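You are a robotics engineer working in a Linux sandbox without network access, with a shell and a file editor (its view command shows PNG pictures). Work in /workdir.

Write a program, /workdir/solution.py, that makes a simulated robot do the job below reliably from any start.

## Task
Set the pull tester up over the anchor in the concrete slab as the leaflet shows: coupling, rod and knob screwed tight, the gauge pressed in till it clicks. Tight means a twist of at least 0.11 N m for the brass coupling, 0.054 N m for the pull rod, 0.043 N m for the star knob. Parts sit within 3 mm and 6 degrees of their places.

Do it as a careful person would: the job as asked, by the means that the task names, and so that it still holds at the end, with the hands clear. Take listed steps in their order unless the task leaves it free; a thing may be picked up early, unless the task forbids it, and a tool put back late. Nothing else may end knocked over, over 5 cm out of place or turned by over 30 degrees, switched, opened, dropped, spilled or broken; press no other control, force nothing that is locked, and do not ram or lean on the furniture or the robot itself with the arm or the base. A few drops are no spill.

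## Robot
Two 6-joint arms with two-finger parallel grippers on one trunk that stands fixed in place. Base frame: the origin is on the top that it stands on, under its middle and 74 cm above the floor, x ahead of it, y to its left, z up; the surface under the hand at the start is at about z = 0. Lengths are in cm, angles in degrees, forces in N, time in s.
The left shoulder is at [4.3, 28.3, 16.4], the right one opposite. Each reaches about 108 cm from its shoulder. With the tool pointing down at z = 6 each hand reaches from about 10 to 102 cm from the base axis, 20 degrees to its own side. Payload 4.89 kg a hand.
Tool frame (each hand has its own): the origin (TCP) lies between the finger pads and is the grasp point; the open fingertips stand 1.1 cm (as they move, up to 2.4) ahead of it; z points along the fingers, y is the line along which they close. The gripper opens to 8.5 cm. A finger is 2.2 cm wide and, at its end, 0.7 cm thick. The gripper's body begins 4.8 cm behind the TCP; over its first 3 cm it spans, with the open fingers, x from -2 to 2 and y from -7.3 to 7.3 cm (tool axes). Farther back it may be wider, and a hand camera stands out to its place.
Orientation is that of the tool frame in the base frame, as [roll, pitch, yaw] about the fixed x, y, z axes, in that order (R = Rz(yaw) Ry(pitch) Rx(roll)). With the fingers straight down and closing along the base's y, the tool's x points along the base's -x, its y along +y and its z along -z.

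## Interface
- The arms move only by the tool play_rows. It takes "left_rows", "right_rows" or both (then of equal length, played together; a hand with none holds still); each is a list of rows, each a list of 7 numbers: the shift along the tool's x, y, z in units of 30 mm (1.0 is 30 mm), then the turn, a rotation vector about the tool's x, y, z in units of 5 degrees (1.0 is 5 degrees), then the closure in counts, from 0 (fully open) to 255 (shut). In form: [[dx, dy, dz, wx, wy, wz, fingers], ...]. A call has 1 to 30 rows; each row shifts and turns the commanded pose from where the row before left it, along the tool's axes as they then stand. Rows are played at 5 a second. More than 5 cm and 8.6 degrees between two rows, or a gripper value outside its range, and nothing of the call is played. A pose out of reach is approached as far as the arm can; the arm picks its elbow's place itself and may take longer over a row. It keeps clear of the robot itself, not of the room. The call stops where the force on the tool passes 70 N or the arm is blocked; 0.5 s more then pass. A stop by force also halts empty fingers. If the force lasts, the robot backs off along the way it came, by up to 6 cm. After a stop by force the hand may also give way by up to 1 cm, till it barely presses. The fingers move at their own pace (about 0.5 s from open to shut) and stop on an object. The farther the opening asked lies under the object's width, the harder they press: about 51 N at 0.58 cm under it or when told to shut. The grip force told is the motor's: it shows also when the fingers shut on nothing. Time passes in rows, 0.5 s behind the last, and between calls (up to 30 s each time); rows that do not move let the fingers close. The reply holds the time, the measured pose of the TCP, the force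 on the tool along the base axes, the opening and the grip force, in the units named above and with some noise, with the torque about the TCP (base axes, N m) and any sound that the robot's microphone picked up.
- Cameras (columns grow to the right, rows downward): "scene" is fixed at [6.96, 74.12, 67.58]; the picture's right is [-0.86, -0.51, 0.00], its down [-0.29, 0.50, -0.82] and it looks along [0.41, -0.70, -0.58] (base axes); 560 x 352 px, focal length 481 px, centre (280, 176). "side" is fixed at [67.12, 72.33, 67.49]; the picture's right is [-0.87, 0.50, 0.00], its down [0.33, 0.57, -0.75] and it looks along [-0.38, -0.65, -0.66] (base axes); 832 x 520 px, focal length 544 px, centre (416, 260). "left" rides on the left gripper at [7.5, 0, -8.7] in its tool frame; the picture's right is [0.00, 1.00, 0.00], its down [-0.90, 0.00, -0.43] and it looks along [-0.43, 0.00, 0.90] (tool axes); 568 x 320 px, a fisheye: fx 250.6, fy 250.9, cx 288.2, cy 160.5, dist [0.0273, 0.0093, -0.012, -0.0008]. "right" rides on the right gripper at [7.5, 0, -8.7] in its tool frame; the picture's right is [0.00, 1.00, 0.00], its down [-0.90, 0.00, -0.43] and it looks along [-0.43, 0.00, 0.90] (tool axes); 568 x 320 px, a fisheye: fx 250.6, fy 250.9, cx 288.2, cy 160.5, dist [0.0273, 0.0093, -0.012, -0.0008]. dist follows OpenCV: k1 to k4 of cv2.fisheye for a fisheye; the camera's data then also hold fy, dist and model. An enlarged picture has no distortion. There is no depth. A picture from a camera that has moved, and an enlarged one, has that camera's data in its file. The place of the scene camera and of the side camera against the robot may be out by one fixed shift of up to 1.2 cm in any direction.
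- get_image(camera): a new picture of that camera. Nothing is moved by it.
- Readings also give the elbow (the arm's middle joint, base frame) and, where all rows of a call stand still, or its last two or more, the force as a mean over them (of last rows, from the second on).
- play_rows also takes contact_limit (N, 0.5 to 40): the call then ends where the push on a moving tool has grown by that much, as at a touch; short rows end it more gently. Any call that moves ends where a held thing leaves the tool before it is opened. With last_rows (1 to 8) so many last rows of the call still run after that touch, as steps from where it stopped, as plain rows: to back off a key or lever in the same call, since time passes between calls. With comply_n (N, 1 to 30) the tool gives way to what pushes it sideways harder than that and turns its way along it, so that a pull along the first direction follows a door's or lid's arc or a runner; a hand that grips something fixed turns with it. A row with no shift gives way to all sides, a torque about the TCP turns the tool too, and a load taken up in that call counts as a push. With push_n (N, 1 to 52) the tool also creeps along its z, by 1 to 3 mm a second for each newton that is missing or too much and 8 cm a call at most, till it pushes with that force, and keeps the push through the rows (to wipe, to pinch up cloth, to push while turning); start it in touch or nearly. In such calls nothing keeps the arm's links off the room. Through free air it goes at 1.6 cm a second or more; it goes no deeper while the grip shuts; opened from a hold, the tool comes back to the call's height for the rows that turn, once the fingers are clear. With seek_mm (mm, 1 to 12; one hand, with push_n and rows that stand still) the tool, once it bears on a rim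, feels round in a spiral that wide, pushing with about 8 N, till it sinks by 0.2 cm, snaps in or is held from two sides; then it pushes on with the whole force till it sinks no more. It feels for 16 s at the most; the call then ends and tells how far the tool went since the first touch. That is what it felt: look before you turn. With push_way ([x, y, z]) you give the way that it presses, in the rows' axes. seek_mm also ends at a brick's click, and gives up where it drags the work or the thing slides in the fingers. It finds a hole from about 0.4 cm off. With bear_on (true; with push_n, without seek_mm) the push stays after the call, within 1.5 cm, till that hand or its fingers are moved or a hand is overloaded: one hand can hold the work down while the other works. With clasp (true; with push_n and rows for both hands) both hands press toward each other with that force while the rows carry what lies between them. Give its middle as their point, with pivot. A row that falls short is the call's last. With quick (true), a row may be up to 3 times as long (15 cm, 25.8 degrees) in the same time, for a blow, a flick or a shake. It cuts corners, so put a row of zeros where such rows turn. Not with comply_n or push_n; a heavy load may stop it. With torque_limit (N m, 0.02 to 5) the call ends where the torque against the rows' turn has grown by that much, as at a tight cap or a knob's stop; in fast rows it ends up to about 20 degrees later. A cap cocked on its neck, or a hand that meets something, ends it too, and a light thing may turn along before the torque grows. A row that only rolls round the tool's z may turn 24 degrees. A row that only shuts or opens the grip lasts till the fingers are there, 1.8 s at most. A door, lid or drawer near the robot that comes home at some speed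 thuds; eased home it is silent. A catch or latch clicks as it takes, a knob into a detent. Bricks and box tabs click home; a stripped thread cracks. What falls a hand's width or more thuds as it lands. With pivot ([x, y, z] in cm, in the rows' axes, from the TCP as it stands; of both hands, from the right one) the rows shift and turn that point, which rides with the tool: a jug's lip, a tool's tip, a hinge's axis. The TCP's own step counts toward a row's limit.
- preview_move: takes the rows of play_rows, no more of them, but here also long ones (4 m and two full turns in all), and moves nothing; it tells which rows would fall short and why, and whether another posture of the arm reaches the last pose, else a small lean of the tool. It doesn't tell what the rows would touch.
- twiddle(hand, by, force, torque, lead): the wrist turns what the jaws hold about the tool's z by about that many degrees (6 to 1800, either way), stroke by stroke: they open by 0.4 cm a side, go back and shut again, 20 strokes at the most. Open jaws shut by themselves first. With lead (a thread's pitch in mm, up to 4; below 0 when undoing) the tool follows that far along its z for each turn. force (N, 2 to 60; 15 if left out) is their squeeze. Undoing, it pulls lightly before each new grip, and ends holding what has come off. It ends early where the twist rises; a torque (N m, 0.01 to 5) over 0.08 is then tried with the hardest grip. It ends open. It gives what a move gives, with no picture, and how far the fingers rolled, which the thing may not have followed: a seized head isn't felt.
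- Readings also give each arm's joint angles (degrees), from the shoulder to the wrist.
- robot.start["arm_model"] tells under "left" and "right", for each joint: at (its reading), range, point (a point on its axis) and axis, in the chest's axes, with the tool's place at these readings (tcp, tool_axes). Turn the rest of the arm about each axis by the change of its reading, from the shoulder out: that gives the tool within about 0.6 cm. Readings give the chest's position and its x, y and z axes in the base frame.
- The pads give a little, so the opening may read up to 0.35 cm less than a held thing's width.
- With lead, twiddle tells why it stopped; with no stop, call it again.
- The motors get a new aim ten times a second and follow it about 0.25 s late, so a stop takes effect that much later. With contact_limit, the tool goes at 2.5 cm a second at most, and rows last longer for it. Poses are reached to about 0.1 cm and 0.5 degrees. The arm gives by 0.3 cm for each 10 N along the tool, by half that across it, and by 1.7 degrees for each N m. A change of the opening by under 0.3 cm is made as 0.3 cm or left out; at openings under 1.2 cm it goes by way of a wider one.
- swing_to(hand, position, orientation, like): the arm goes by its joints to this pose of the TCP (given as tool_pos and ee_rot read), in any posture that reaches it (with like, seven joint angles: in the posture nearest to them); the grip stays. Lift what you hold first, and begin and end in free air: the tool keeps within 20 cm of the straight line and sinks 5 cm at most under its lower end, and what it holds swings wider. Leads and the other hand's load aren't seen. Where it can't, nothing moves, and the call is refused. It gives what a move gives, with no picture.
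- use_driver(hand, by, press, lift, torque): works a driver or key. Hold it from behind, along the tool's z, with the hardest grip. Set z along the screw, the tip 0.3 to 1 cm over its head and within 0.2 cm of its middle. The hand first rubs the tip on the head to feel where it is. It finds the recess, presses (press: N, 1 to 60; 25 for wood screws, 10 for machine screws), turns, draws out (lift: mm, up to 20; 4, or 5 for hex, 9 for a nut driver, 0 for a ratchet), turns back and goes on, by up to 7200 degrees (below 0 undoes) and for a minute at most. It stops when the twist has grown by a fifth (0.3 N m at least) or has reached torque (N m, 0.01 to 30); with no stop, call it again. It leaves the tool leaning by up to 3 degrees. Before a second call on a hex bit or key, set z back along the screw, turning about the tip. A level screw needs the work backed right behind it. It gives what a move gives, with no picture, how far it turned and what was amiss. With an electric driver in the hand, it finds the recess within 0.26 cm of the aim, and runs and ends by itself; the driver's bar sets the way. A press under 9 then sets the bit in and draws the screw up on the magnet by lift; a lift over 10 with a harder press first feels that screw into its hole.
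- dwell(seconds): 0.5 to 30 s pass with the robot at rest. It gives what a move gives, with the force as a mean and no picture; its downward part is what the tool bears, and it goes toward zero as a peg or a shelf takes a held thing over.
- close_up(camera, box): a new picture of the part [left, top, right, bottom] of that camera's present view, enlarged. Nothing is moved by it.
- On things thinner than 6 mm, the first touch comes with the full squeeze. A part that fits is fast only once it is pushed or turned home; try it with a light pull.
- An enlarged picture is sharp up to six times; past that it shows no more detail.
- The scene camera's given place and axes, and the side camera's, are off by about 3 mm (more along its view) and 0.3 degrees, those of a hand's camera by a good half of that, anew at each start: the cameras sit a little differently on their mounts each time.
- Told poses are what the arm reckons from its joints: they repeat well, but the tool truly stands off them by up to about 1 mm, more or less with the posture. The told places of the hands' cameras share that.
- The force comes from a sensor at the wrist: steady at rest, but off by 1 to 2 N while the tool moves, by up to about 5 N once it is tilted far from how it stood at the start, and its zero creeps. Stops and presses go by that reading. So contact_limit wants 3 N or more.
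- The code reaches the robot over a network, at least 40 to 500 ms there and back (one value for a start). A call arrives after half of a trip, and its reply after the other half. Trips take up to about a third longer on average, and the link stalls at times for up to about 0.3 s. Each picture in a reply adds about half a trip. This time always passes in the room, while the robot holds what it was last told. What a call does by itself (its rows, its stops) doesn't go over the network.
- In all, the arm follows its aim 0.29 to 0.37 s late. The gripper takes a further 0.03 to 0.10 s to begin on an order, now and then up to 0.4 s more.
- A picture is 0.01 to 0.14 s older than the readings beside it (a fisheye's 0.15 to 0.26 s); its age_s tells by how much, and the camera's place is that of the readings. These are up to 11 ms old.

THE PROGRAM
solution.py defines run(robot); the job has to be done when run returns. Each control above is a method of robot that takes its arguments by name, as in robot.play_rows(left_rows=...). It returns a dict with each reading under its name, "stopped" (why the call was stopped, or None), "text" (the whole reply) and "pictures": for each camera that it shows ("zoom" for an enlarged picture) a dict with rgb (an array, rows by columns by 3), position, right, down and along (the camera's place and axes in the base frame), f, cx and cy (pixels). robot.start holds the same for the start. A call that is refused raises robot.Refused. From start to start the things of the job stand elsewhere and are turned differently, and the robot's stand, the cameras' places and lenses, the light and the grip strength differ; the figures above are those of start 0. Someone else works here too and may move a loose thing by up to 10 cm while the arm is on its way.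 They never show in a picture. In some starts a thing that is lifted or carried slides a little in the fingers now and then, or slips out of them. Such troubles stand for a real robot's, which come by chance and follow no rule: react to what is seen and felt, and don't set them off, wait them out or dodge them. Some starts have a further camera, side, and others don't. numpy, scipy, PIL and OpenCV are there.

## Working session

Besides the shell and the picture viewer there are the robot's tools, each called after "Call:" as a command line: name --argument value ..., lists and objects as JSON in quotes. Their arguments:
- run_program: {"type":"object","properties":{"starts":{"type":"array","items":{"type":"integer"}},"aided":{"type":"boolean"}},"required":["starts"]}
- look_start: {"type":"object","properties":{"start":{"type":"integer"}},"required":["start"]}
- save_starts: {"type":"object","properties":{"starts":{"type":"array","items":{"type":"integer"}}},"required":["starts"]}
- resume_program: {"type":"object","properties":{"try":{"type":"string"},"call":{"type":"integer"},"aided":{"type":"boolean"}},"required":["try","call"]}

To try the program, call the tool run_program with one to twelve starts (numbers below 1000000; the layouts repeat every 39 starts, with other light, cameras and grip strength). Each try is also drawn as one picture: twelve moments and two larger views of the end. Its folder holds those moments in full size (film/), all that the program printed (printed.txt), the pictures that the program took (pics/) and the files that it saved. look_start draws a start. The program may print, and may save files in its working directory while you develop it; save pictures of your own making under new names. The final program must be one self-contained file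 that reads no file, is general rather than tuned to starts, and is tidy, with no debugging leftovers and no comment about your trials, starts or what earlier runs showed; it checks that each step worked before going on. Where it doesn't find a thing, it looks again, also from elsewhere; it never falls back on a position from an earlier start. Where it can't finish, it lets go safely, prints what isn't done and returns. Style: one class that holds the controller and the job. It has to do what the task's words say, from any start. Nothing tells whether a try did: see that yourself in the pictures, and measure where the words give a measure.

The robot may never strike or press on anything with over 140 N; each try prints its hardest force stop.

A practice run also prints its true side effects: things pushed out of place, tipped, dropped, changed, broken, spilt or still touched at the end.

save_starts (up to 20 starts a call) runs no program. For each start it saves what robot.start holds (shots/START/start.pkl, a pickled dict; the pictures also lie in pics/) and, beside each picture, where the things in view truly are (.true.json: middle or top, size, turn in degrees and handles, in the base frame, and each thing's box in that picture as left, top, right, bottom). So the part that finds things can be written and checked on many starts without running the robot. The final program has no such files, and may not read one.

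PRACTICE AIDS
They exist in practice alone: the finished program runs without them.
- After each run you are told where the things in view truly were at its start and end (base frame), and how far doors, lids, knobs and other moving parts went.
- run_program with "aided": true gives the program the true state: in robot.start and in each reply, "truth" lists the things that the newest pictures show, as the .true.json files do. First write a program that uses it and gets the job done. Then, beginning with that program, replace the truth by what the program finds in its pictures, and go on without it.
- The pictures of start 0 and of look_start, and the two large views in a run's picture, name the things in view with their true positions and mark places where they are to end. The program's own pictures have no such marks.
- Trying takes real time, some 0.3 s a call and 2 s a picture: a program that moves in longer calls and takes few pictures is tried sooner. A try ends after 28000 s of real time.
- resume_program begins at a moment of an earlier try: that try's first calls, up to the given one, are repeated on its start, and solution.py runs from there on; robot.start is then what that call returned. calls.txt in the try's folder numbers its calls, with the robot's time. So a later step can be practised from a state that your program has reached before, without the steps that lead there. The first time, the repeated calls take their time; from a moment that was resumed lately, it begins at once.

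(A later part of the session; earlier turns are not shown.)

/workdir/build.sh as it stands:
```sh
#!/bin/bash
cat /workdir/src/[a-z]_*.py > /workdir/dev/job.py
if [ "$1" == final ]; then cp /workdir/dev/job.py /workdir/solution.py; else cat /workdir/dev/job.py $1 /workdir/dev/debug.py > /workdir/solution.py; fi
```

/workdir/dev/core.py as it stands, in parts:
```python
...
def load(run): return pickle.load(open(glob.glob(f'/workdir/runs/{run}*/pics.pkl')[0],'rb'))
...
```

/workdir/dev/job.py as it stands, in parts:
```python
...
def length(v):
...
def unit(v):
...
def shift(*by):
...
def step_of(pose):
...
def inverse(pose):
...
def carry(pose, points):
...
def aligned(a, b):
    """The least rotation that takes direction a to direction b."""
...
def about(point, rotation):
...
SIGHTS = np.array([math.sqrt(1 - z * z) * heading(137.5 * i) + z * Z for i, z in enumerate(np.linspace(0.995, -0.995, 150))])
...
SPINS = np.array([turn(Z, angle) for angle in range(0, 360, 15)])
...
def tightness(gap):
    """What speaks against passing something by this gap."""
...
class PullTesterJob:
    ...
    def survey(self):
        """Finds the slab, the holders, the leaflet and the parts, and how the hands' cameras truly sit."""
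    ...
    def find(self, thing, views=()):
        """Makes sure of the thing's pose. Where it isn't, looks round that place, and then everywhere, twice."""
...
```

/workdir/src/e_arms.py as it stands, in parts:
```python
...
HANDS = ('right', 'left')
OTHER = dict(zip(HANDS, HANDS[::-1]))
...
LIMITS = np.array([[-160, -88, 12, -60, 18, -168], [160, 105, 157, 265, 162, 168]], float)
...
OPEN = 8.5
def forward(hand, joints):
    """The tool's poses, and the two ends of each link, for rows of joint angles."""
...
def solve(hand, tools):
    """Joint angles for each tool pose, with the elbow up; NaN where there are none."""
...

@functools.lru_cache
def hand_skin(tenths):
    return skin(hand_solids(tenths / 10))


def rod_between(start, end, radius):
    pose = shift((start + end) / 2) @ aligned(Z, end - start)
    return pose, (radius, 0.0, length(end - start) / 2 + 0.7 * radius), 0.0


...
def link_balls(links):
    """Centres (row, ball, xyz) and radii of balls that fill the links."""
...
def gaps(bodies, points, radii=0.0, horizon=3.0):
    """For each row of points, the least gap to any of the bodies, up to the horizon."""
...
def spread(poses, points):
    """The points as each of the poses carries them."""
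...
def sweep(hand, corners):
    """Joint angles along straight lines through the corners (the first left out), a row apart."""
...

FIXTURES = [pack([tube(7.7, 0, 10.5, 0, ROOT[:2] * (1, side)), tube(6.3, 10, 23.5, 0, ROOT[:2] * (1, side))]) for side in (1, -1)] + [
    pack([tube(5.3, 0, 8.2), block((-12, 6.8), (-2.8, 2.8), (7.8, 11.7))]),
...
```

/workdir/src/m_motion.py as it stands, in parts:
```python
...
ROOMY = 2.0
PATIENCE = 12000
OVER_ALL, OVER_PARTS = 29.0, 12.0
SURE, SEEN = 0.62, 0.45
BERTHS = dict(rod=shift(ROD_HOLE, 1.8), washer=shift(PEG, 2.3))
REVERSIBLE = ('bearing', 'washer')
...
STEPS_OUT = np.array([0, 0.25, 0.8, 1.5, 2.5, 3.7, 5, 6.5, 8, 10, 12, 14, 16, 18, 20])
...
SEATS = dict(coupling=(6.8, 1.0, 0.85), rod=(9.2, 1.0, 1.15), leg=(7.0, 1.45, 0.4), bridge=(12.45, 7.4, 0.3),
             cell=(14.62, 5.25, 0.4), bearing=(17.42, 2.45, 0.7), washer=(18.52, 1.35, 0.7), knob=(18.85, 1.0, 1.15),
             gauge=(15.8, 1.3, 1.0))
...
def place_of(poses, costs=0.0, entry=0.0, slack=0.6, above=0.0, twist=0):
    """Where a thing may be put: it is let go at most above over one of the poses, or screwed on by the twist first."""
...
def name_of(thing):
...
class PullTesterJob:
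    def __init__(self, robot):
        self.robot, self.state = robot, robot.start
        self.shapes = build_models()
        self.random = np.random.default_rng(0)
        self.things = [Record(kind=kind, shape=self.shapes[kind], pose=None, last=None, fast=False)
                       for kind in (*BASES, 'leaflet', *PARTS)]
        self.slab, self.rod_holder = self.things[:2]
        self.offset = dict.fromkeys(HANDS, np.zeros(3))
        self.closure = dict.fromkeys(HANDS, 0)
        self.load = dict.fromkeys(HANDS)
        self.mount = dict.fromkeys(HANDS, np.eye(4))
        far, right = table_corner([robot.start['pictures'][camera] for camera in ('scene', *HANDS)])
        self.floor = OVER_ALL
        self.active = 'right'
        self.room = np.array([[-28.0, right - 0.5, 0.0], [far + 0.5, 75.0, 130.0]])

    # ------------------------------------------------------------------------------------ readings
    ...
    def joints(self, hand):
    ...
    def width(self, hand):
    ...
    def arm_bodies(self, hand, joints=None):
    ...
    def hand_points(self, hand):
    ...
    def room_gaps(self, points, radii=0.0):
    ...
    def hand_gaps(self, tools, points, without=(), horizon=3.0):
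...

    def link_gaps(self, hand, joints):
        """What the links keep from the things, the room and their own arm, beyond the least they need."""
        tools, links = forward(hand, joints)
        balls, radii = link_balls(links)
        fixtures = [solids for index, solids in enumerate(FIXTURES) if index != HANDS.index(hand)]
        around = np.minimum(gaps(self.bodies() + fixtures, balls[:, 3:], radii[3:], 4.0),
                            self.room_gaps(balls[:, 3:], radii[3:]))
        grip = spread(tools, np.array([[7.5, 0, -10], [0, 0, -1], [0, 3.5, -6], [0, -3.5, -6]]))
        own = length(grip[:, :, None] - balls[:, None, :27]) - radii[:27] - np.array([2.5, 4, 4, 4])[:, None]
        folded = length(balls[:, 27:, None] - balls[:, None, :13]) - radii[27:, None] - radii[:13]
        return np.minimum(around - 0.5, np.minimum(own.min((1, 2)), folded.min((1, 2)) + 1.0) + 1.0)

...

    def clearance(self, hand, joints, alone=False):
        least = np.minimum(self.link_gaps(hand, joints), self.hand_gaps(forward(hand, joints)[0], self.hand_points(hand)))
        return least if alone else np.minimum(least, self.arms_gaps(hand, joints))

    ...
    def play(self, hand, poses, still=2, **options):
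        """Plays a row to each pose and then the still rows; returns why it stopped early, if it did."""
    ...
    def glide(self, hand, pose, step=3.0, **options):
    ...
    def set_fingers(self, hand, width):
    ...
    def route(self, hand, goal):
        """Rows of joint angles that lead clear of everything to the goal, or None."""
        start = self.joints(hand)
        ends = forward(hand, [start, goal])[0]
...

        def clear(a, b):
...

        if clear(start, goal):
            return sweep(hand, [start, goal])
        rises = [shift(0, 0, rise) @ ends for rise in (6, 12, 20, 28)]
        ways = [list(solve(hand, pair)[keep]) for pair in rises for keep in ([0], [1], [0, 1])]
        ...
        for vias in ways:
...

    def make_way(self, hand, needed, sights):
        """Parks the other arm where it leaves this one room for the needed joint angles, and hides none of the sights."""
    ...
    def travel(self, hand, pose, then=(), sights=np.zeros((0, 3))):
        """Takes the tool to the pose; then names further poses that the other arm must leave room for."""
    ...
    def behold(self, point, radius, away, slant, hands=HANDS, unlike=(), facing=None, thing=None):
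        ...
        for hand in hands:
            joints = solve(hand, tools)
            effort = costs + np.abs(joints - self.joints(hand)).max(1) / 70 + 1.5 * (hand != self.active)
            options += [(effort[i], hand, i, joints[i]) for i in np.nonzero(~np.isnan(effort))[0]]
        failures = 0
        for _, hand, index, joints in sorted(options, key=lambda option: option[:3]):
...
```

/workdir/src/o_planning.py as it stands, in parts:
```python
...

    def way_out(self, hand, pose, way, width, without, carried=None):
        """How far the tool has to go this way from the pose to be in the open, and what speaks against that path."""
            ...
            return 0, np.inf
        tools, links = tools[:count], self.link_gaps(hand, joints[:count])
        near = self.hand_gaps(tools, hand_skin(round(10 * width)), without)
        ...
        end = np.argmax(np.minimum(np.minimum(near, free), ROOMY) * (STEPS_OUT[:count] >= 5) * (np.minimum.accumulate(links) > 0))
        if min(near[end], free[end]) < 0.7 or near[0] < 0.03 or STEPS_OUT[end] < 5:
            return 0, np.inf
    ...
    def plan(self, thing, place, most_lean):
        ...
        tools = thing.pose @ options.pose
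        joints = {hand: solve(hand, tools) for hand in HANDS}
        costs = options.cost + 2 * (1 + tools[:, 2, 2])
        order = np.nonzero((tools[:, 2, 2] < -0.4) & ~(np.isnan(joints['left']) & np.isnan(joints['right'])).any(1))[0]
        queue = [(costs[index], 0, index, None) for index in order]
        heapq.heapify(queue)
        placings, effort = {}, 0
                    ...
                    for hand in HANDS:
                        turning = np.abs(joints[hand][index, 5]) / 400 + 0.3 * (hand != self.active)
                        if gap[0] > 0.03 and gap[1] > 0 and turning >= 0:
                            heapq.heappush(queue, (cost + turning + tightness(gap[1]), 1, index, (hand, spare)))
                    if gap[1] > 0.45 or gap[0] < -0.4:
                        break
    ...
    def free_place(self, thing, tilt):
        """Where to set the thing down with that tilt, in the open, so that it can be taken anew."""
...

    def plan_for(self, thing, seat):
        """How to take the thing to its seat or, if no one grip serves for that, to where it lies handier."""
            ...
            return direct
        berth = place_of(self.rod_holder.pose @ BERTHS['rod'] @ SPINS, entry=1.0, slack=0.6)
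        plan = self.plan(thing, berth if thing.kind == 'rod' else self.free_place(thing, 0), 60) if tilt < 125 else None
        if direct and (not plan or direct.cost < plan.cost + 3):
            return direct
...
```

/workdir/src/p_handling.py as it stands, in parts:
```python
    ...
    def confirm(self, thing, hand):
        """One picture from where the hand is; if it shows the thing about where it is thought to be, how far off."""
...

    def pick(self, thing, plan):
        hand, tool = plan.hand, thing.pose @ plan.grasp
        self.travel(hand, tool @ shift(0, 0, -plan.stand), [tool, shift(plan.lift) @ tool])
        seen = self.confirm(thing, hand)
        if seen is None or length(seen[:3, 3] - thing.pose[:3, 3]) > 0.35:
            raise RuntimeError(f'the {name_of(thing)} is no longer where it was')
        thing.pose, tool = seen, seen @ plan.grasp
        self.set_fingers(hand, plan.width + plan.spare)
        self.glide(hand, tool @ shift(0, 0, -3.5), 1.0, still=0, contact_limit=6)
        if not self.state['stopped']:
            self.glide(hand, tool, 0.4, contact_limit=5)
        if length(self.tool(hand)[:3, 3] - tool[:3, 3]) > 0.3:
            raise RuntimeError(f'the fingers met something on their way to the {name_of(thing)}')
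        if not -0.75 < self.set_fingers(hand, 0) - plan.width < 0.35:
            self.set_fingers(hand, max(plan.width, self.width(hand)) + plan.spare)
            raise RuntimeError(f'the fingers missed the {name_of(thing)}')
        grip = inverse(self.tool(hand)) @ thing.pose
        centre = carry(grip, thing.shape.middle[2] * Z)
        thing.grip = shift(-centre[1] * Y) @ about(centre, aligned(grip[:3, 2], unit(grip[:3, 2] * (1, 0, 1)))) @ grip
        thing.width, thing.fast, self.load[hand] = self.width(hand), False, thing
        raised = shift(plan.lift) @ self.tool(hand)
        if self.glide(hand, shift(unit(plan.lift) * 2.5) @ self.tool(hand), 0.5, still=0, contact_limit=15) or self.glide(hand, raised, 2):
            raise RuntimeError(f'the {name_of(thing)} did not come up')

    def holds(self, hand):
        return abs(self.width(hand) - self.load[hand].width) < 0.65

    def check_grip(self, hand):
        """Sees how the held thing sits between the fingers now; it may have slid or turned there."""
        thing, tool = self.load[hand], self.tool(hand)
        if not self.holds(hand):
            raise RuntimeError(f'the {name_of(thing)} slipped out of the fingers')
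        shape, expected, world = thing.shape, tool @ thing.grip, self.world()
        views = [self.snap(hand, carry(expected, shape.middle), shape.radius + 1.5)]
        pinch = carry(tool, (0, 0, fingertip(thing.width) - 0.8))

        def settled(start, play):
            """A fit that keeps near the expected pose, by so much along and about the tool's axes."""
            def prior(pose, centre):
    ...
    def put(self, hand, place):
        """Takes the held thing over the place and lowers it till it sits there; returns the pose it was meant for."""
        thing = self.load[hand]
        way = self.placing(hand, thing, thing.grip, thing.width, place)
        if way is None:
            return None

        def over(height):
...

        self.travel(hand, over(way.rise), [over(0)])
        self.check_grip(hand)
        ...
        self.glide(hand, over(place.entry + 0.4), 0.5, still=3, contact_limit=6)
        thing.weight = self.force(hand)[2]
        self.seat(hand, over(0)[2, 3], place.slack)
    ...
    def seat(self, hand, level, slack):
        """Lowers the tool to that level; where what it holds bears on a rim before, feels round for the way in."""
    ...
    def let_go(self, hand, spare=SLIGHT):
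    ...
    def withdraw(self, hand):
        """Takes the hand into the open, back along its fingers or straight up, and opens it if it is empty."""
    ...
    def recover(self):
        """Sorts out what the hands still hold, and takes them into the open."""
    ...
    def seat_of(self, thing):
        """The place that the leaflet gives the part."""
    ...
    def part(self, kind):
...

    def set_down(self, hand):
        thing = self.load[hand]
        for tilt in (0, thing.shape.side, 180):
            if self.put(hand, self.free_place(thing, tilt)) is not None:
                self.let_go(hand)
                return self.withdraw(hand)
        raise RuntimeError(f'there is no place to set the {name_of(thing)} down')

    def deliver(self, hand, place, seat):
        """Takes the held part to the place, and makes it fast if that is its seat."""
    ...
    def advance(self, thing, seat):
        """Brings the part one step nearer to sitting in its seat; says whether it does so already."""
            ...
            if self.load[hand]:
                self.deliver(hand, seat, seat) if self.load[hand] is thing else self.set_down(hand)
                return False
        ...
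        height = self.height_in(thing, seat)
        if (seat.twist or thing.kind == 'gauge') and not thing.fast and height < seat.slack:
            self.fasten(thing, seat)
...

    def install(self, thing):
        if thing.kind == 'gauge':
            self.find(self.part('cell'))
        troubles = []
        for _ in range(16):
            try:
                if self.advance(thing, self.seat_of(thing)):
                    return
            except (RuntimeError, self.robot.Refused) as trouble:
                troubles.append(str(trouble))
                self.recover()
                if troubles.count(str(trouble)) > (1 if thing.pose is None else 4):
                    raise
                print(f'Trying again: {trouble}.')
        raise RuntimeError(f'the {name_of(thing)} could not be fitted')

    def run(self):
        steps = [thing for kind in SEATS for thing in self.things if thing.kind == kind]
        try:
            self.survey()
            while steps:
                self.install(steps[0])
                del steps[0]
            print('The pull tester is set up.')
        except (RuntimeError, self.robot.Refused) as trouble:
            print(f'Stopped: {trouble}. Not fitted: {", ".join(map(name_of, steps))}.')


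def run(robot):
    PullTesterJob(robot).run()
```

```bash
cd /workdir; cat > dev/ed.py <<'E'
def sub(p,a,b):
    p='/workdir/src/'+p; s=open(p).read(); assert s.count(a)==1,(p,s.count(a),a); open(p,'w').write(s.replace(a,b))
def between(p,a,b,new):
    p='/workdir/src/'+p; s=open(p).read(); i=s.index(a); j=s.index(b,i+1) if b else len(s); open(p,'w').write(s[:i]+new+s[j:])
E
cd dev; python3 - <<'E'
from ed import *
between('m_motion.py',"    def link_gaps(","    def clearance(",'''    def link_gaps(self, hand, joints, width=OPEN):
        """What the links keep from the things and the room, and the arm from the robot's body, beyond the least they need."""
        tools, links = forward(hand, joints)
        balls, radii = link_balls(links)
        around = np.minimum(gaps(self.bodies(), balls[:, 3:], radii[3:], 4.0), self.room_gaps(balls[:, 3:], radii[3:]))
        fixtures = [solids for index, solids in enumerate(FIXTURES) if index != HANDS.index(hand)]
        grip = spread(tools, hand_corners(round(10 * width)))
        own = length(grip[:, :, None] - balls[:, None, :27]) - radii[:27] - np.repeat([1.8, 3.1], [4, 23])
        folded = length(balls[:, 27:, None] - balls[:, None, :13]) - radii[27:, None] - radii[:13]
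        body = np.min([gaps(fixtures, balls[:, 3:], radii[3:], 4.0) - 2.5, gaps(FIXTURES[:2], grip) - 1.7,
                       own.min((1, 2)), folded.min((1, 2)) - 2], 0)
        return np.minimum(around - 0.5, 4 * body)

    def arms_gaps(self, hand, joints, other=None):
        """What this arm keeps from the other, beyond the least it needs."""
        tools, links = forward(hand, joints)
        bodies = self.arm_bodies(OTHER[hand], other)
        return np.minimum(gaps(bodies, *link_balls(links), 12.0),
                          gaps(bodies, spread(tools, self.hand_points(hand)[::4]), 0.0, 12.0)) - 2.5

''')
sub('e_arms.py','''def rod_between(''','''@functools.lru_cache
def hand_corners(tenths):
    return hand_skin(tenths)[np.unique(np.argmax(hand_skin(tenths) @ SIGHTS.T, 0))]


def rod_between(''')
between('m_motion.py',"        rises = [shift(0, 0, rise) @ ends","    def make_way(",'''        rises = [solve(hand, shift(0, 0, rise) @ ends) for rise in (5, 10, 16, 22, 29)]
        ways = [list(pair[keep]) for pair in rises for keep in ([0], [1])] + [[a[0], b[1]] for a in rises for b in rises]
        for attempt in range(200):
            first, last = (rises[index][end] for end, index in enumerate(self.random.integers(5, size=2)))
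            middle = (start + goal) / 2 + self.random.uniform(0.3, 1) * self.random.normal((0, -15, 0, -15, 0, 0), (25, 20, 25, 25, 10, 25))
            ways.append([[middle], [first, middle], [middle, last], [first, middle, last]][attempt % 4])
        ways = [np.array([start, *vias, goal]) for vias in ways if np.all((vias >= LIMITS[0]) & (vias <= LIMITS[1]))]
        for corners in sorted(ways, key=lambda corners: detour(hand, corners)):
            if (self.clearance(hand, corners[1:-1]).min() >= needs.min()
                    and all(clear(a, b) for a, b in zip(corners, corners[1:]))):
                return sweep(hand, corners)
        return None

    def follow(self, hand, rows):
        tools = forward(hand, rows)[0]
        stopped = self.play(hand, tools)
        miss = step_of(inverse(tools[-1]) @ self.tool(hand))
        if self.load[hand] and not self.holds(hand):
            raise RuntimeError(f'the {name_of(self.load[hand])} slipped out of the fingers')
        if stopped or length(miss[:3]) > 0.6 or length(miss[3:]) > 0.04:
            raise RuntimeError(f'the {hand} arm did not get where it was sent')

''')
sub('e_arms.py','''FIXTURES = [''','''def detour(hand, corners):
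    """What speaks against a way through these joint angles: its length and its height."""
    places = forward(hand, np.vstack(np.linspace(corners[:-1], corners[1:], 4, axis=1)))[0][:, :3, 3]
    return length(np.diff(places, axis=0)).sum() + places[:, 2].max() + np.abs(np.diff(corners, axis=0)).max(1).sum() / 10


FIXTURES = [''')
sub('m_motion.py',"        self.active = 'right'\n","        self.active = 'right'\n        self.aim, self.failures = None, []\n")
sub('m_motion.py',"pose=None, last=None, fast=False)","pose=None, last=None, fast=False, deliveries=0)")
sub('m_motion.py',"OVER_ALL, OVER_PARTS = 29.0, 12.0","OVER_ALL, OVER_PARTS, OVER_TABLE = 29.0, 12.0, 8.0")
sub('o_planning.py','''    def way_out(''','''    def misgivings(self, hand, tools):
        """What speaks against these poses of the tool: a lean, a twisted wrist, a reach across, and that the like failed before."""
        across = tools[:, 1, 3] * (1 if hand == 'right' else -1)
        costs = 2 * (1 + tools[:, 2, 2]) + np.abs(solve(hand, tools)[:, 5]) / 400 + np.maximum(across - 10, 0) / 15
        for failed, pose in self.failures:
            likeness = np.einsum('nij,ij->n', tools[:, :3, :3], pose[:3, :3]) - 2
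            costs += (failed == hand) * (length(tools[:, :3, 3] - pose[:3, 3]) < 4) * (0.7 + 3 * likeness.clip(0))
        return np.nan_to_num(costs, nan=np.inf)

    def way_out(''')
between('o_planning.py',"        tools, links = tools[:count], self.link_gaps","        if min(near[end]",'''        tools, links = tools[:count], self.link_gaps(hand, joints[:count], width)
        wide = hand_skin(round(10 * OPEN)) if carried is None else carried
        near, free = self.hand_gaps(tools, hand_skin(round(10 * width)), without), self.hand_gaps(tools, wide, without)
        merits = np.minimum(np.minimum(near, free), ROOMY) + 0.1 * np.minimum(spread(tools, wide)[..., 2].min(1), OVER_TABLE)
        end = np.argmax(merits * (STEPS_OUT[:count] >= 5) * (np.minimum.accumulate(links) > 0))
''')
sub('o_planning.py','''        joints = solve(hand, tools)
        costs = place.costs + 2 * (1 + tools[:, 2, 2]) + np.abs(joints[:, 5]) / 400
        costs[np.isnan(costs) | (tools[:, 2, 2] > -0.42)] = np.inf
''','''        costs = np.where(tools[:, 2, 2] < -0.42, place.costs + self.misgivings(hand, tools), np.inf)
''')
sub('o_planning.py','''        joints = {hand: solve(hand, tools) for hand in HANDS}
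        costs = options.cost + 2 * (1 + tools[:, 2, 2])
        order = np.nonzero((tools[:, 2, 2] < -0.4) & ~(np.isnan(joints['left']) & np.isnan(joints['right'])).any(1))[0]
        queue = [(costs[index], 0, index, None) for index in order]
''','''        costs = {hand: options.cost + self.misgivings(hand, tools) + 0.3 * (hand != self.active) for hand in HANDS}
        least = np.minimum(*costs.values())
        queue = [(least[index], 0, index, None) for index in np.nonzero((tools[:, 2, 2] < -0.4) & (least < np.inf))[0]]
''')
sub('o_planning.py','''                        turning = np.abs(joints[hand][index, 5]) / 400 + 0.3 * (hand != self.active)
                        if gap[0] > 0.03 and gap[1] > 0 and turning >= 0:
                            heapq.heappush(queue, (cost + turning + tightness(gap[1]), 1, index, (hand, spare)))
''','''                        if gap[0] > 0.03 and gap[1] > 0 and costs[hand][index] < np.inf:
                            heapq.heappush(queue, (costs[hand][index] + tightness(gap[1]), 1, index, (hand, spare)))
''')
sub('o_planning.py','''    def plan_for(''','''    def berth(self, thing):
        """Where the thing can stand while a new grip is taken."""
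        if thing.kind not in BERTHS:
            return self.free_place(thing, 0)
        return place_of(self.rod_holder.pose @ BERTHS[thing.kind] @ SPINS, entry=1.0, above=0.35 * (thing.kind in REVERSIBLE))

    def plan_for(''')
sub('o_planning.py','''        berth = place_of(self.rod_holder.pose @ BERTHS['rod'] @ SPINS, entry=1.0, slack=0.6)
        plan = self.plan(thing, berth if thing.kind == 'rod' else self.free_place(thing, 0), 60) if tilt < 125 else None
''','''        plan = self.plan(thing, self.berth(thing), 60) if tilt < 125 else None
''')
between('p_handling.py',"    def pick(","    def holds(",'''    def pick(self, thing, plan):
        hand, tool = plan.hand, thing.pose @ plan.grasp
        self.aim = hand, tool
        self.travel(hand, tool @ shift(0, 0, -plan.stand), [tool, shift(plan.lift) @ tool])
        seen = self.confirm(thing, hand)
        if seen is None or length(seen[:3, 3] - thing.pose[:3, 3]) > 0.35:
            raise RuntimeError(f'the {name_of(thing)} is no longer where it was')
        thing.pose = seen
        self.take(hand, thing, plan)
        start = self.tool(hand)
        if (self.glide(hand, shift(unit(plan.lift) * 2.5) @ start, 0.5, still=0, contact_limit=15)
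                or self.glide(hand, shift(plan.lift) @ start, 2)):
            if self.holds(hand):
                self.glide(hand, start, 0.5, contact_limit=8)
                self.let_go(hand)
            raise RuntimeError(f'the {name_of(thing)} did not come up')

    def take(self, hand, thing, plan):
        """Goes in and shuts the fingers on the thing; a thin one is taken with the fingertips on what it lies on."""
        tool = thing.pose @ plan.grasp
        self.set_fingers(hand, plan.width + plan.spare)
        if not self.glide(hand, tool @ shift(0, 0, -3.5), 1.0, still=0, contact_limit=6):
            self.glide(hand, tool, 0.4, contact_limit=5)
        if length(self.tool(hand)[:3, 3] - tool[:3, 3]) > 0.3:
            raise RuntimeError(f'the fingers met something on their way to the {name_of(thing)}')
        deeper = tool @ shift(0, 0, 0.4)
        if thing.shape.height < 0.5 and self.hand_gaps(deeper[None], self.hand_points(hand), [thing])[0] < 0:
            self.set_fingers(hand, plan.width + 0.5)
            self.glide(hand, deeper, 0.08, contact_limit=3)
        if not -0.75 < self.set_fingers(hand, 0) - plan.width < 0.35:
            self.set_fingers(hand, max(plan.width, self.width(hand)) + plan.spare)
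            raise RuntimeError(f'the fingers missed the {name_of(thing)}')
        grip = inverse(self.tool(hand)) @ thing.pose
        centre = carry(grip, thing.shape.middle[2] * Z)
        thing.grip = shift(-centre[1] * Y) @ about(centre, aligned(grip[:3, 2], unit(grip[:3, 2] * (1, 0, 1)))) @ grip
        thing.width, thing.fast, thing.deliveries, self.load[hand] = self.width(hand), False, 0, thing

''')
between('p_handling.py',"        self.travel(hand, over(way.rise), [over(0)])","        thing.weight =",'''        self.aim = hand, over(0)
        self.travel(hand, over(way.rise), [over(0)])
        for height in (1.8, 1.0):
            self.check_grip(hand)
            if self.glide(hand, over(place.entry + height), 1.0, contact_limit=6):
                raise RuntimeError(f'the {name_of(thing)} met something over its place')
        self.glide(hand, over(place.entry + 0.4), 0.3, still=3, contact_limit=6)
''')
between('p_handling.py',"    def set_down(","    def deliver(",'''    def set_down(self, hand):
        thing = self.load[hand]
        for place in (self.berth(thing), self.free_place(thing, thing.shape.side), self.free_place(thing, 180)):
            if self.put(hand, place) is not None:
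                self.let_go(hand)
                return self.withdraw(hand)
        raise RuntimeError(f'there is no place to set the {name_of(thing)} down')

''')
sub('p_handling.py','''        thing = self.load[hand]
        if self.put(hand, place) is None:
''','''        thing = self.load[hand]
        thing.deliveries += 1
        if thing.deliveries > 3 or self.put(hand, place) is None:
''')
sub('p_handling.py',"self.deliver(hand, seat, seat) if self.load[hand] is thing else self.set_down(hand)","self.deliver(hand, seat, seat)")
sub('p_handling.py',"and not thing.fast and height < seat.slack:","and height < seat.slack and not (thing.fast and height < 0.25):")
between('p_handling.py',"    def install(",None,'''    def install(self, thing):
        if thing.kind == 'gauge':
            self.find(self.part('cell'))
        troubles, self.failures = [], []
        for _ in range(20):
            try:
                self.aim = None
                if self.advance(thing, self.seat_of(thing)):
                    return
            except (RuntimeError, self.robot.Refused) as trouble:
                troubles.append(str(trouble))
                self.failures += [self.aim] if self.aim else []
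                self.recover()
                if troubles.count(str(trouble)) > (1 if 'not found' in str(trouble) else 6):
                    raise
                print(f'Trying again: {trouble}.')
        raise RuntimeError(f'the {name_of(thing)} could not be fitted')

    def stand_down(self, hand):
        """Sets down what the hand still holds, if need be right where it is, and takes the hand clear."""
        try:
            if self.load[hand]:
                self.set_down(hand)
        except (RuntimeError, self.robot.Refused):
            if self.load[hand]:
                self.glide(hand, shift(0, 0, -self.tool(hand)[2, 3]) @ self.tool(hand), 0.5, contact_limit=5)
                self.let_go(hand)
        self.withdraw(hand)

    def run(self):
        steps = [thing for kind in SEATS for thing in self.things if thing.kind == kind]
        try:
            self.survey()
            while steps:
                self.install(steps[0])
                del steps[0]
            print('The pull tester is set up.')
        except (RuntimeError, self.robot.Refused) as trouble:
            print(f'Stopped: {trouble}. Not fitted: {", ".join(map(name_of, steps))}.')
            for hand in HANDS:
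                self.stand_down(hand)


def run(robot):
    PullTesterJob(robot).run()
''')
E
cd ..; ./build.sh; cd dev; (timeout 280 python3 p1.py 2 3 4 5 6 7 8 9 > /tmp/p1a.txt 2>&1 &  timeout 280 python3 p1.py 0 10 11 13 14 15 18 > /tmp/p1b.txt 2>&1; wait); cat /tmp/p1a.txt /tmp/p1b.txt
```

```text
2: cou(95) l6.8L58>0 rod r0.0 leg r0.0 leg l0.3 leg r0.3 bri l1.1 cel(5) r0.3 bea r1.0 was r0.0 kno l2.5 gau r0.3
3: cou r0.1 rod r0.1 leg r0.3 leg l0.3 leg r0.8 bri l2.3L10 cel(6) l0.6 bea r0.9 was r0.1 kno r0.0 gau l1.5
4: cou r0.0 rod r0.0 leg r0.0 leg r0.1 leg r0.1 bri(16) l2.3L10 cel r1.4 bea r0.8 was r1.0L10 kno l1.2 gau(49) r2.1L32
5: cou r5.5 rod r0.0 leg r0.0 leg r0.3 leg(94) l6.1L58>0 9s bri r2.2 cel r1.9L20 bea l2.2 was r1.0L10 kno l0.6 gau r0.1
6: cou r0.1 rod r0.0 leg r0.0 leg l0.3 leg l0.4 bri(13) l1.2 cel l1.0 bea l1.9 was r1.1L10 kno l2.3 gau r0.1
7: cou r0.2 rod r0.0 leg r0.0 leg l0.3 leg l0.4 bri(11) r1.7 cel r0.8 bea r2.3L10 was r0.0 kno l0.9 gau(89) r5.2L58>0 26s
8: cou r2.2L32>0 rod r0.0 leg l0.3 leg r0.1 leg r0.8 bri r1.9 cel r0.6 bea l2.6 was r1.4L20 kno r0.1 gau r0.5
9: cou r0.0 rod r0.0 leg r0.0 leg l0.3 leg r0.2 bri r1.1 cel r1.7L20 bea r0.9 was r0.0 kno r0.1 gau r0.1
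0: cou l2.3 rod r0.0 leg l0.4 leg l0.3 leg l0.4 bri r1.6 cel(6) r0.3 bea l1.8 was r0.0 kno r0.2 gau r0.1
10: cou(97) r3.0L90>96 rod r0.0 leg l0.3 leg l0.3 leg r0.3 bri(13) l1.6 cel r1.8L20 bea r0.8 was r0.0 kno l0.9 gau r0.3
11: cou l0.7 rod r0.1 leg l0.3 leg l0.3 leg r0.2 bri(12) l3.4L32 cel r0.8 bea r2.4L10 was r0.1 kno r0.1 gau(178) r5.7L130>90 18s
13: cou r0.4 rod r0.0 leg r0.0 leg l0.3 leg r0.0 bri l1.1 cel l2.0 bea(14) r1.1 was r0.0 kno(53) r2.3L32>0 gau r0.1
14: cou(80) l9.0L58>0 5s rod r0.0 leg r0.0 leg l0.3 leg r0.3 bri l1.1 cel l1.1 bea r0.8 was r0.0 kno r0.1 gau r0.1
15: cou r0.0 rod r0.0 leg l0.3 leg r0.3 leg l0.4 bri(13) r1.1 cel(6) l2.1 bea(15) r2.3 7s was r1.1L10 kno l1.7 gau r0.1
18: cou r1.0L10>0 rod r0.0 leg r0.0 leg l0.3 leg l0.6 bri l1.1 cel(24) r2.1L32 bea(39) r5.6L45 was r0.8 kno r0.0 gau r0.1
```

Call:
run_program --starts '[0,1,5,7,8,10,11,14]'

```text
start 0: the program ran to its end; ended at 1323 s after 398 calls; force stops 0; side effects: none; picture: runs/021_start0/film.png
truly, at the start (base frame, cm): tester leg middle [47.9, 22.6, 3.2], turned 68.0 degrees; tester leg middle [48.2, 18.3, 3.2], turned 48.0 degrees; tester leg middle [46.5, 27.5, 3.2], turned -60.0 degrees; tester bridge middle [20.6, 20.2, 2.2], turned -144.0 degrees; load cell middle [22.9, -14.1, 1.9], turned -118.0 degrees; thrust bearing middle [8.8, -19.2, 0.6], turned -56.0 degrees; hardened washer middle [33.3, -32.6, 2.5], turned -90.0 degrees; brass coupling middle [26.6, -38.5, 1.7], turned 124.0 degrees; pull rod middle [40.3, -18.4, 7.1], turned -90.0 degrees; star knob middle [38.4, -39.5, 1.6], turned -1.0 degrees; force gauge middle [49.3, -2.9, 2.0], turned -27.0 degrees; pull tester leaflet middle [61.4, 27.5, 13.3], turned -92.0 degrees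; gauge holder middle [32.5, -26.0, 1.4], turned -90.0 degrees; leg and bridge holder middle [30.9, 27.3, 1.5], turned -78.0 degrees
truly, at the end (base frame, cm): tester leg middle [37.4, 0.5, 10.2], turned 42.0 degrees; tester leg middle [29.3, -4.2, 10.2], turned -19.0 degrees; tester leg middle [29.3, 5.2, 10.2], turned -100.0 degrees; tester bridge middle [33.4, 0.5, 13.5], turned -90.0 degrees; load cell middle [32.0, -2.0, 16.0], turned -90.0 degrees; thrust bearing middle [32.0, 0.5, 18.0], turned -34.0 degrees; hardened washer middle [32.0, 0.5, 18.7], turned -23.0 degrees; brass coupling middle [32.0, 0.5, 8.5], turned -10.0 degrees; pull rod middle [32.0, 0.5, 14.5], turned 127.0 degrees; star knob middle [32.0, 0.5, 20.4], turned 150.0 degrees; force gauge middle [32.0, -6.0, 17.8], turned -2.0 degrees; gauge holder middle [32.5, -26.0, 1.4], turned -90.0 degrees; leg and bridge holder middle [31.0, 27.3, 1.5], turned -78.0 degrees; pull tester leaflet middle [61.4, 27.5, 13.3], turned -92.0 degrees
The pull tester is set up.

start 1: the program ran to its end; ended at 1235 s after 449 calls; force stops 0; side effects: none; picture: runs/021_start1/film.png
truly, at the start (base frame, cm): tester leg middle [13.0, 7.0, 3.2], turned -115.0 degrees; tester leg middle [43.7, 41.1, 3.2], turned -167.0 degrees; tester leg middle [32.2, 20.9, 0.9], turned -179.0 degrees; tester bridge middle [27.0, 44.2, 2.0], turned -157.0 degrees; load cell middle [25.5, -7.8, 1.4], turned -23.0 degrees; thrust bearing middle [20.1, -34.8, 0.6], turned -70.0 degrees; hardened washer middle [33.3, -27.6, 2.5], turned -90.0 degrees; brass coupling middle [45.1, 2.7, 1.7], turned -156.0 degrees; pull rod middle [40.3, -13.4, 7.1], turned -90.0 degrees; star knob middle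 [22.9, -25.7, 3.0], turned -79.0 degrees; force gauge middle [48.9, -6.2, 2.0], turned 149.0 degrees; pull tester leaflet middle [60.6, 31.0, 13.3], turned -92.0 degrees; gauge holder middle [32.5, -21.0, 1.4], turned -90.0 degrees; leg and bridge holder middle [26.5, 33.2, 1.5], turned -98.0 degrees
truly, at the end (base frame, cm): tester leg middle [29.3, 10.2, 10.2], turned -87.0 degrees; tester leg middle [37.4, 5.5, 10.2], turned 146.0 degrees; tester leg middle [29.3, 0.8, 10.2], turned 114.0 degrees; tester bridge middle [33.3, 5.5, 13.5], turned -90.0 degrees; load cell middle [32.1, 3.0, 16.0], turned -89.0 degrees; thrust bearing middle [32.0, 5.5, 18.0], turned 74.0 degrees; hardened washer middle [32.0, 5.5, 18.7], turned -29.0 degrees; brass coupling middle [32.0, 5.5, 8.5], turned -25.0 degrees; pull rod middle [32.0, 5.5, 14.5], turned 117.0 degrees; star knob middle [32.0, 5.5, 20.4], turned 134.0 degrees; force gauge middle [32.1, -1.1, 17.7], turned 121.0 degrees; gauge holder middle [32.5, -21.0, 1.4], turned -90.0 degrees
Trying again: the left arm has no free way.
Trying again: the right arm has no free way.
Trying again: the right arm has no free way.
The pull tester is set up.

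start 5: the program ran to its end; ended at 1443 s after 504 calls; force stops 0; side effects: none; picture: runs/021_start5/film.png
truly, at the start (base frame, cm): tester leg middle [44.8, -0.6, 3.2], turned 43.0 degrees; tester leg middle [32.7, 19.4, 1.1], turned 139.0 degrees; tester leg middle [41.5, 12.7, 3.2], turned -99.0 degrees; tester bridge middle [19.0, 31.9, 2.5], turned 85.0 degrees; load cell middle [28.5, -36.6, 1.4], turned -7.0 degrees; thrust bearing middle [16.5, -25.6, 2.0], turned 49.0 degrees; hardened washer middle [23.7, -25.4, 2.5], turned -99.0 degrees; brass coupling middle [38.6, -0.4, 1.7], turned -25.0 degrees; pull rod middle [32.9, -12.5, 7.1], turned -99.0 degrees; star knob middle [14.7, -12.8, 3.0], turned -45.0 degrees; force gauge middle [24.3, -16.1, 3.4], turned 29.0 degrees; pull tester leaflet middle [54.6, 37.0, 13.3], turned -92.0 degrees; gauge holder middle [24.0, -18.8, 1.4], turned -99.0 degrees
truly, at the end (base frame, cm): tester leg middle [24.3, 0.8, 10.2], turned 49.0 degrees; tester leg middle [32.4, 5.5, 10.2], turned -19.0 degrees; tester leg middle [24.3, 10.2, 10.2], turned -68.0 degrees; tester bridge middle [26.3, 4.4, 13.5], turned 150.0 degrees; load cell middle [27.0, 3.0, 16.0], turned -90.0 degrees; thrust bearing middle [27.0, 5.5, 18.0], turned 67.0 degrees; hardened washer middle [27.0, 5.5, 18.7], turned -86.0 degrees; brass coupling middle [27.0, 5.5, 8.5], turned -167.0 degrees; pull rod middle [27.0, 5.5, 14.5], turned 104.0 degrees; star knob middle [27.0, 5.5, 20.4], turned 119.0 degrees; force gauge middle [27.0, -1.0, 17.8], turned 32.0 degrees; gauge holder middle [24.0, -18.8, 1.4], turned -99.0 degrees
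Trying again: the bridge is no longer where it was.
Trying again: the right arm has no free way.
The pull tester is set up.

start 7: the program ran to its end; ended at 1199 s after 424 calls; force stops 0; side effects: none; picture: runs/021_start7/film.png
truly, at the start (base frame, cm): tester leg middle [43.3, 36.3, 3.2], turned -164.0 degrees; tester leg middle [44.3, 7.2, 3.2], turned -7.0 degrees; tester leg middle [37.4, 27.6, 3.2], turned 73.0 degrees; tester bridge middle [9.9, 21.3, 2.4], turned -106.0 degrees; load cell middle [41.1, -5.6, 1.4], turned -106.0 degrees; thrust bearing middle [30.2, -38.3, 2.0], turned 83.0 degrees; hardened washer middle [38.6, -35.1, 2.5], turned -63.0 degrees; brass coupling middle [29.1, -17.9, 1.7], turned 67.0 degrees; pull rod middle [38.5, -19.2, 7.1], turned -63.0 degrees; star knob middle [12.8, -18.4, 1.6], turned -112.0 degrees; force gauge middle [48.2, -25.3, 2.4], turned 119.0 degrees; pull tester leaflet middle [56.2, 31.0, 13.3], turned -90.0 degrees; gauge holder middle [34.9, -29.5, 1.4], turned -63.0 degrees
truly, at the end (base frame, cm): tester leg middle [24.3, -4.2, 10.2], turned 110.0 degrees; tester leg middle [32.4, 0.5, 10.2], turned -7.0 degrees; tester leg middle [24.3, 5.2, 10.2], turned 27.0 degrees; tester bridge middle [28.4, 0.5, 13.5], turned -90.0 degrees; load cell middle [27.0, -2.1, 16.0], turned -89.0 degrees; thrust bearing middle [27.0, 0.5, 18.0], turned 151.0 degrees; hardened washer middle [27.0, 0.4, 18.7], turned 0.0 degrees; brass coupling middle [27.0, 0.5, 8.5], turned -162.0 degrees; pull rod middle [27.0, 0.5, 14.5], turned 149.0 degrees; star knob middle [27.0, 0.5, 20.4], turned 58.0 degrees; force gauge middle [27.1, -6.2, 17.7], turned -115.0 degrees; gauge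 holder middle [34.9, -29.5, 1.4], turned -63.0 degrees; leg and bridge holder middle [20.0, 23.1, 1.5], turned -78.0 degrees
The pull tester is set up.

start 8: the program ran to its end; ended at 1499 s after 478 calls; force stops 0; side effects: none; picture: runs/021_start8/film.png
truly, at the start (base frame, cm): tester leg middle [36.8, 30.0, 3.2], turned 122.0 degrees; tester leg middle [8.1, 21.1, 3.2], turned 169.0 degrees; tester leg middle [35.8, 6.8, 3.2], turned -51.0 degrees; tester bridge middle [19.7, 27.4, 2.5], turned 85.0 degrees; load cell middle [6.5, -11.6, 1.4], turned -125.0 degrees; thrust bearing middle [0.0, -28.2, 0.6], turned 97.0 degrees; hardened washer middle [21.1, -30.5, 2.5], turned -90.0 degrees; brass coupling middle [19.9, -41.2, 1.7], turned 135.0 degrees; pull rod middle [28.1, -16.3, 7.1], turned -90.0 degrees; star knob middle [39.1, -31.8, 1.6], turned 100.0 degrees; force gauge middle [34.3, -1.3, 2.0], turned 129.0 degrees; pull tester leaflet middle [51.4, 26.5, 13.3], turned -90.0 degrees; leg and bridge holder middle [23.4, 27.0, 1.5], turned -95.0 degrees
truly, at the end (base frame, cm): tester leg middle [27.4, 0.5, 10.2], turned 81.0 degrees; tester leg middle [19.3, 5.2, 10.2], turned 166.0 degrees; tester leg middle [19.3, -4.2, 10.2], turned -57.0 degrees; tester bridge middle [21.3, 1.7, 13.5], turned 30.0 degrees; load cell middle [22.0, -2.1, 16.0], turned -89.0 degrees; thrust bearing middle [22.0, 0.5, 18.0], turned 27.0 degrees; hardened washer middle [22.0, 0.5, 18.7], turned -67.0 degrees; brass coupling middle [22.0, 0.5, 8.5], turned 1.0 degrees; pull rod middle [22.0, 0.5, 14.5], turned 169.0 degrees; star knob middle [22.0, 0.5, 20.4], turned -31.0 degrees; force gauge middle [22.1, -6.1, 17.7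], turned 5.0 degrees; gauge holder middle [20.3, -23.9, 1.4], turned -90.0 degrees; pull tester leaflet middle [51.4, 26.5, 13.3], turned -90.0 degrees; leg and bridge holder middle [23.4, 27.0, 1.5], turned -95.0 degrees
Trying again: the rod did not go into its place.
Trying again: the left arm has no free way.
Trying again: the right arm has no free way.
Trying again: the right arm has no free way.
Trying again: the right arm has no free way.
Trying again: the right arm has no free way.
The pull tester is set up.

start 10: the program ran to its end; ended at 1100 s after 528 calls; force stops 0; side effects: none; picture: runs/021_start10/film.png
truly, at the start (base frame, cm): tester leg middle [24.7, 14.0, 3.2], turned -30.0 degrees; tester leg middle [35.8, 38.4, 3.2], turned 106.0 degrees; tester leg middle [34.4, 32.8, 3.2], turned -175.0 degrees; tester bridge middle [7.2, 20.1, 1.8], turned 49.0 degrees; load cell middle [26.8, -43.7, 2.8], turned -73.0 degrees; thrust bearing middle [38.0, -7.5, 0.6], turned -75.0 degrees; hardened washer middle [34.4, -34.9, 2.5], turned -67.0 degrees; brass coupling middle [26.7, -15.2, 1.4], turned -179.0 degrees; pull rod middle [35.2, -19.1, 7.1], turned -67.0 degrees; star knob middle [7.4, -18.9, 1.6], turned -84.0 degrees; force gauge middle [8.4, -7.8, 2.0], turned 12.0 degrees; pull tester leaflet middle [49.4, 22.3, 13.3], turned -92.0 degrees; gauge holder middle [31.0, -29.2, 1.4], turned -67.0 degrees
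truly, at the end (base frame, cm): tester leg middle [24.7, 14.0, 3.2], turned -30.0 degrees; tester leg middle [35.8, 38.4, 3.2], turned 106.0 degrees; tester leg middle [34.4, 32.8, 3.2], turned -175.0 degrees; tester bridge middle [7.2, 20.1, 1.8], turned 49.0 degrees; load cell middle [26.8, -43.7, 2.8], turned -73.0 degrees; thrust bearing middle [38.0, -7.5, 0.6], turned -75.0 degrees; hardened washer middle [34.4, -34.9, 2.5], turned -67.0 degrees; brass coupling middle [46.1, -46.8, 1.5], turned 64.0 degrees; pull rod middle [35.2, -19.1, 7.1], turned -67.0 degrees; star knob middle [7.4, -18.9, 1.6], turned -84.0 degrees; force gauge middle [8.4, -7.8, 2.0], turned 12.0 degrees; gauge holder middle [31.0, -29.2, 1.4], turned -67.0 degrees
Stopped: the coupling could not be fitted. Not fitted: coupling, rod, leg, leg, leg, bridge, cell, bearing, washer, knob, gauge.

start 11: the program ran to its end; ended at 2388 s after 840 calls; force stops 0; side effects: none; picture: runs/021_start11/film.png
truly, at the start (base frame, cm): tester leg middle [46.8, 22.2, 3.2], turned 97.0 degrees; tester leg middle [46.0, 11.9, 3.2], turned -128.0 degrees; tester leg middle [46.4, 17.6, 3.2], turned 22.0 degrees; tester bridge middle [22.1, 37.5, 2.3], turned -9.0 degrees; load cell middle [17.6, 15.2, 1.4], turned -58.0 degrees; thrust bearing middle [27.1, -31.3, 0.6], turned -138.0 degrees; hardened washer middle [32.5, -21.0, 2.5], turned -89.0 degrees; brass coupling middle [27.2, -16.2, 3.1], turned 37.0 degrees; pull rod middle [39.2, -6.6, 7.1], turned -89.0 degrees; star knob middle [48.4, -13.9, 1.6], turned 131.0 degrees; force gauge middle [45.8, -31.3, 2.0], turned -139.0 degrees; pull tester leaflet middle [60.6, 29.6, 13.3], turned -86.0 degrees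; gauge holder middle [31.5, -14.4, 1.4], turned -89.0 degrees; leg and bridge holder middle [33.3, 37.1, 1.5], turned -104.0 degrees
truly, at the end (base frame, cm): tester leg middle [29.3, 5.8, 10.2], turned 33.0 degrees; tester leg middle [29.3, 15.2, 10.2], turned -129.0 degrees; tester leg middle [37.4, 10.5, 10.2], turned 1.0 degrees; tester bridge middle [31.3, 11.6, 13.5], turned 30.0 degrees; load cell middle [32.0, 8.0, 16.0], turned -90.0 degrees; thrust bearing middle [32.0, 10.5, 18.0], turned -104.0 degrees; hardened washer middle [32.0, 10.5, 18.7], turned -68.0 degrees; brass coupling middle [32.0, 10.5, 8.5], turned -108.0 degrees; pull rod middle [32.0, 10.5, 14.5], turned 113.0 degrees; star knob middle [32.0, 10.5, 20.4], turned -30.0 degrees; force gauge middle [55.9, -4.3, 2.5], turned 120.0 degrees; gauge holder middle [31.5, -14.4, 1.4], turned -89.0 degrees; pull tester leaflet middle [60.6, 29.6, 13.3], turned -86.0 degrees
Stopped: the gauge could not be fitted. Not fitted: gauge.

start 14: the program ran to its end; ended at 316 s after 101 calls; force stops 0; side effects: none; picture: runs/021_start14/film.png
truly, at the start (base frame, cm): tester leg middle [41.7, 45.4, 3.2], turned -135.0 degrees; tester leg middle [18.0, 13.6, 3.2], turned -29.0 degrees; tester leg middle [51.8, 1.7, 3.2], turned -12.0 degrees; tester bridge middle [31.1, 34.4, 2.5], turned -133.0 degrees; load cell middle [16.0, -17.4, 1.4], turned -180.0 degrees; thrust bearing middle [50.3, -34.7, 0.6], turned 19.0 degrees; hardened washer middle [33.3, -27.6, 2.5], turned -90.0 degrees; brass coupling middle [39.7, -7.5, 1.5], turned 73.0 degrees; pull rod middle [40.3, -13.4, 7.1], turned -90.0 degrees; star knob middle [47.1, -26.2, 1.6], turned 82.0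 degrees; force gauge middle [46.7, -18.3, 2.0], turned 73.0 degrees; pull tester leaflet middle [59.3, 29.3, 13.3], turned -94.0 degrees; gauge holder middle [32.5, -21.0, 1.4], turned -90.0 degrees; leg and bridge holder middle [35.2, 29.9, 1.5], turned -104.0 degrees
truly, at the end (base frame, cm): tester leg middle [41.7, 45.4, 3.2], turned -135.0 degrees; tester leg middle [18.0, 13.6, 3.2], turned -29.0 degrees; tester leg middle [51.8, 1.7, 3.2], turned -12.0 degrees; tester bridge middle [31.1, 34.4, 2.5], turned -133.0 degrees; load cell middle [16.0, -17.4, 1.4], turned -180.0 degrees; thrust bearing middle [50.3, -34.7, 0.6], turned 19.0 degrees; hardened washer middle [33.3, -27.6, 2.5], turned -90.0 degrees; brass coupling middle [39.7, -7.5, 1.5], turned 73.0 degrees; pull rod middle [40.3, -13.4, 7.1], turned -90.0 degrees; star knob middle [47.1, -26.2, 1.6], turned 82.0 degrees; force gauge middle [46.7, -18.3, 2.0], turned 73.0 degrees; gauge holder middle [32.5, -21.0, 1.4], turned -90.0 degrees; leg and bridge holder middle [35.2, 29.9, 1.5], turned -104.0 degrees
Trying again: no hand gets at the coupling.
Trying again: no hand gets at the coupling.
Trying again: no hand gets at the coupling.
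Trying again: no hand gets at the coupling.
Trying again: no hand gets at the coupling.
Trying again: no hand gets at the coupling.
Stopped: no hand gets at the coupling. Not fitted: coupling, rod, leg, leg, leg, bridge, cell, bearing, washer, knob, gauge.
```

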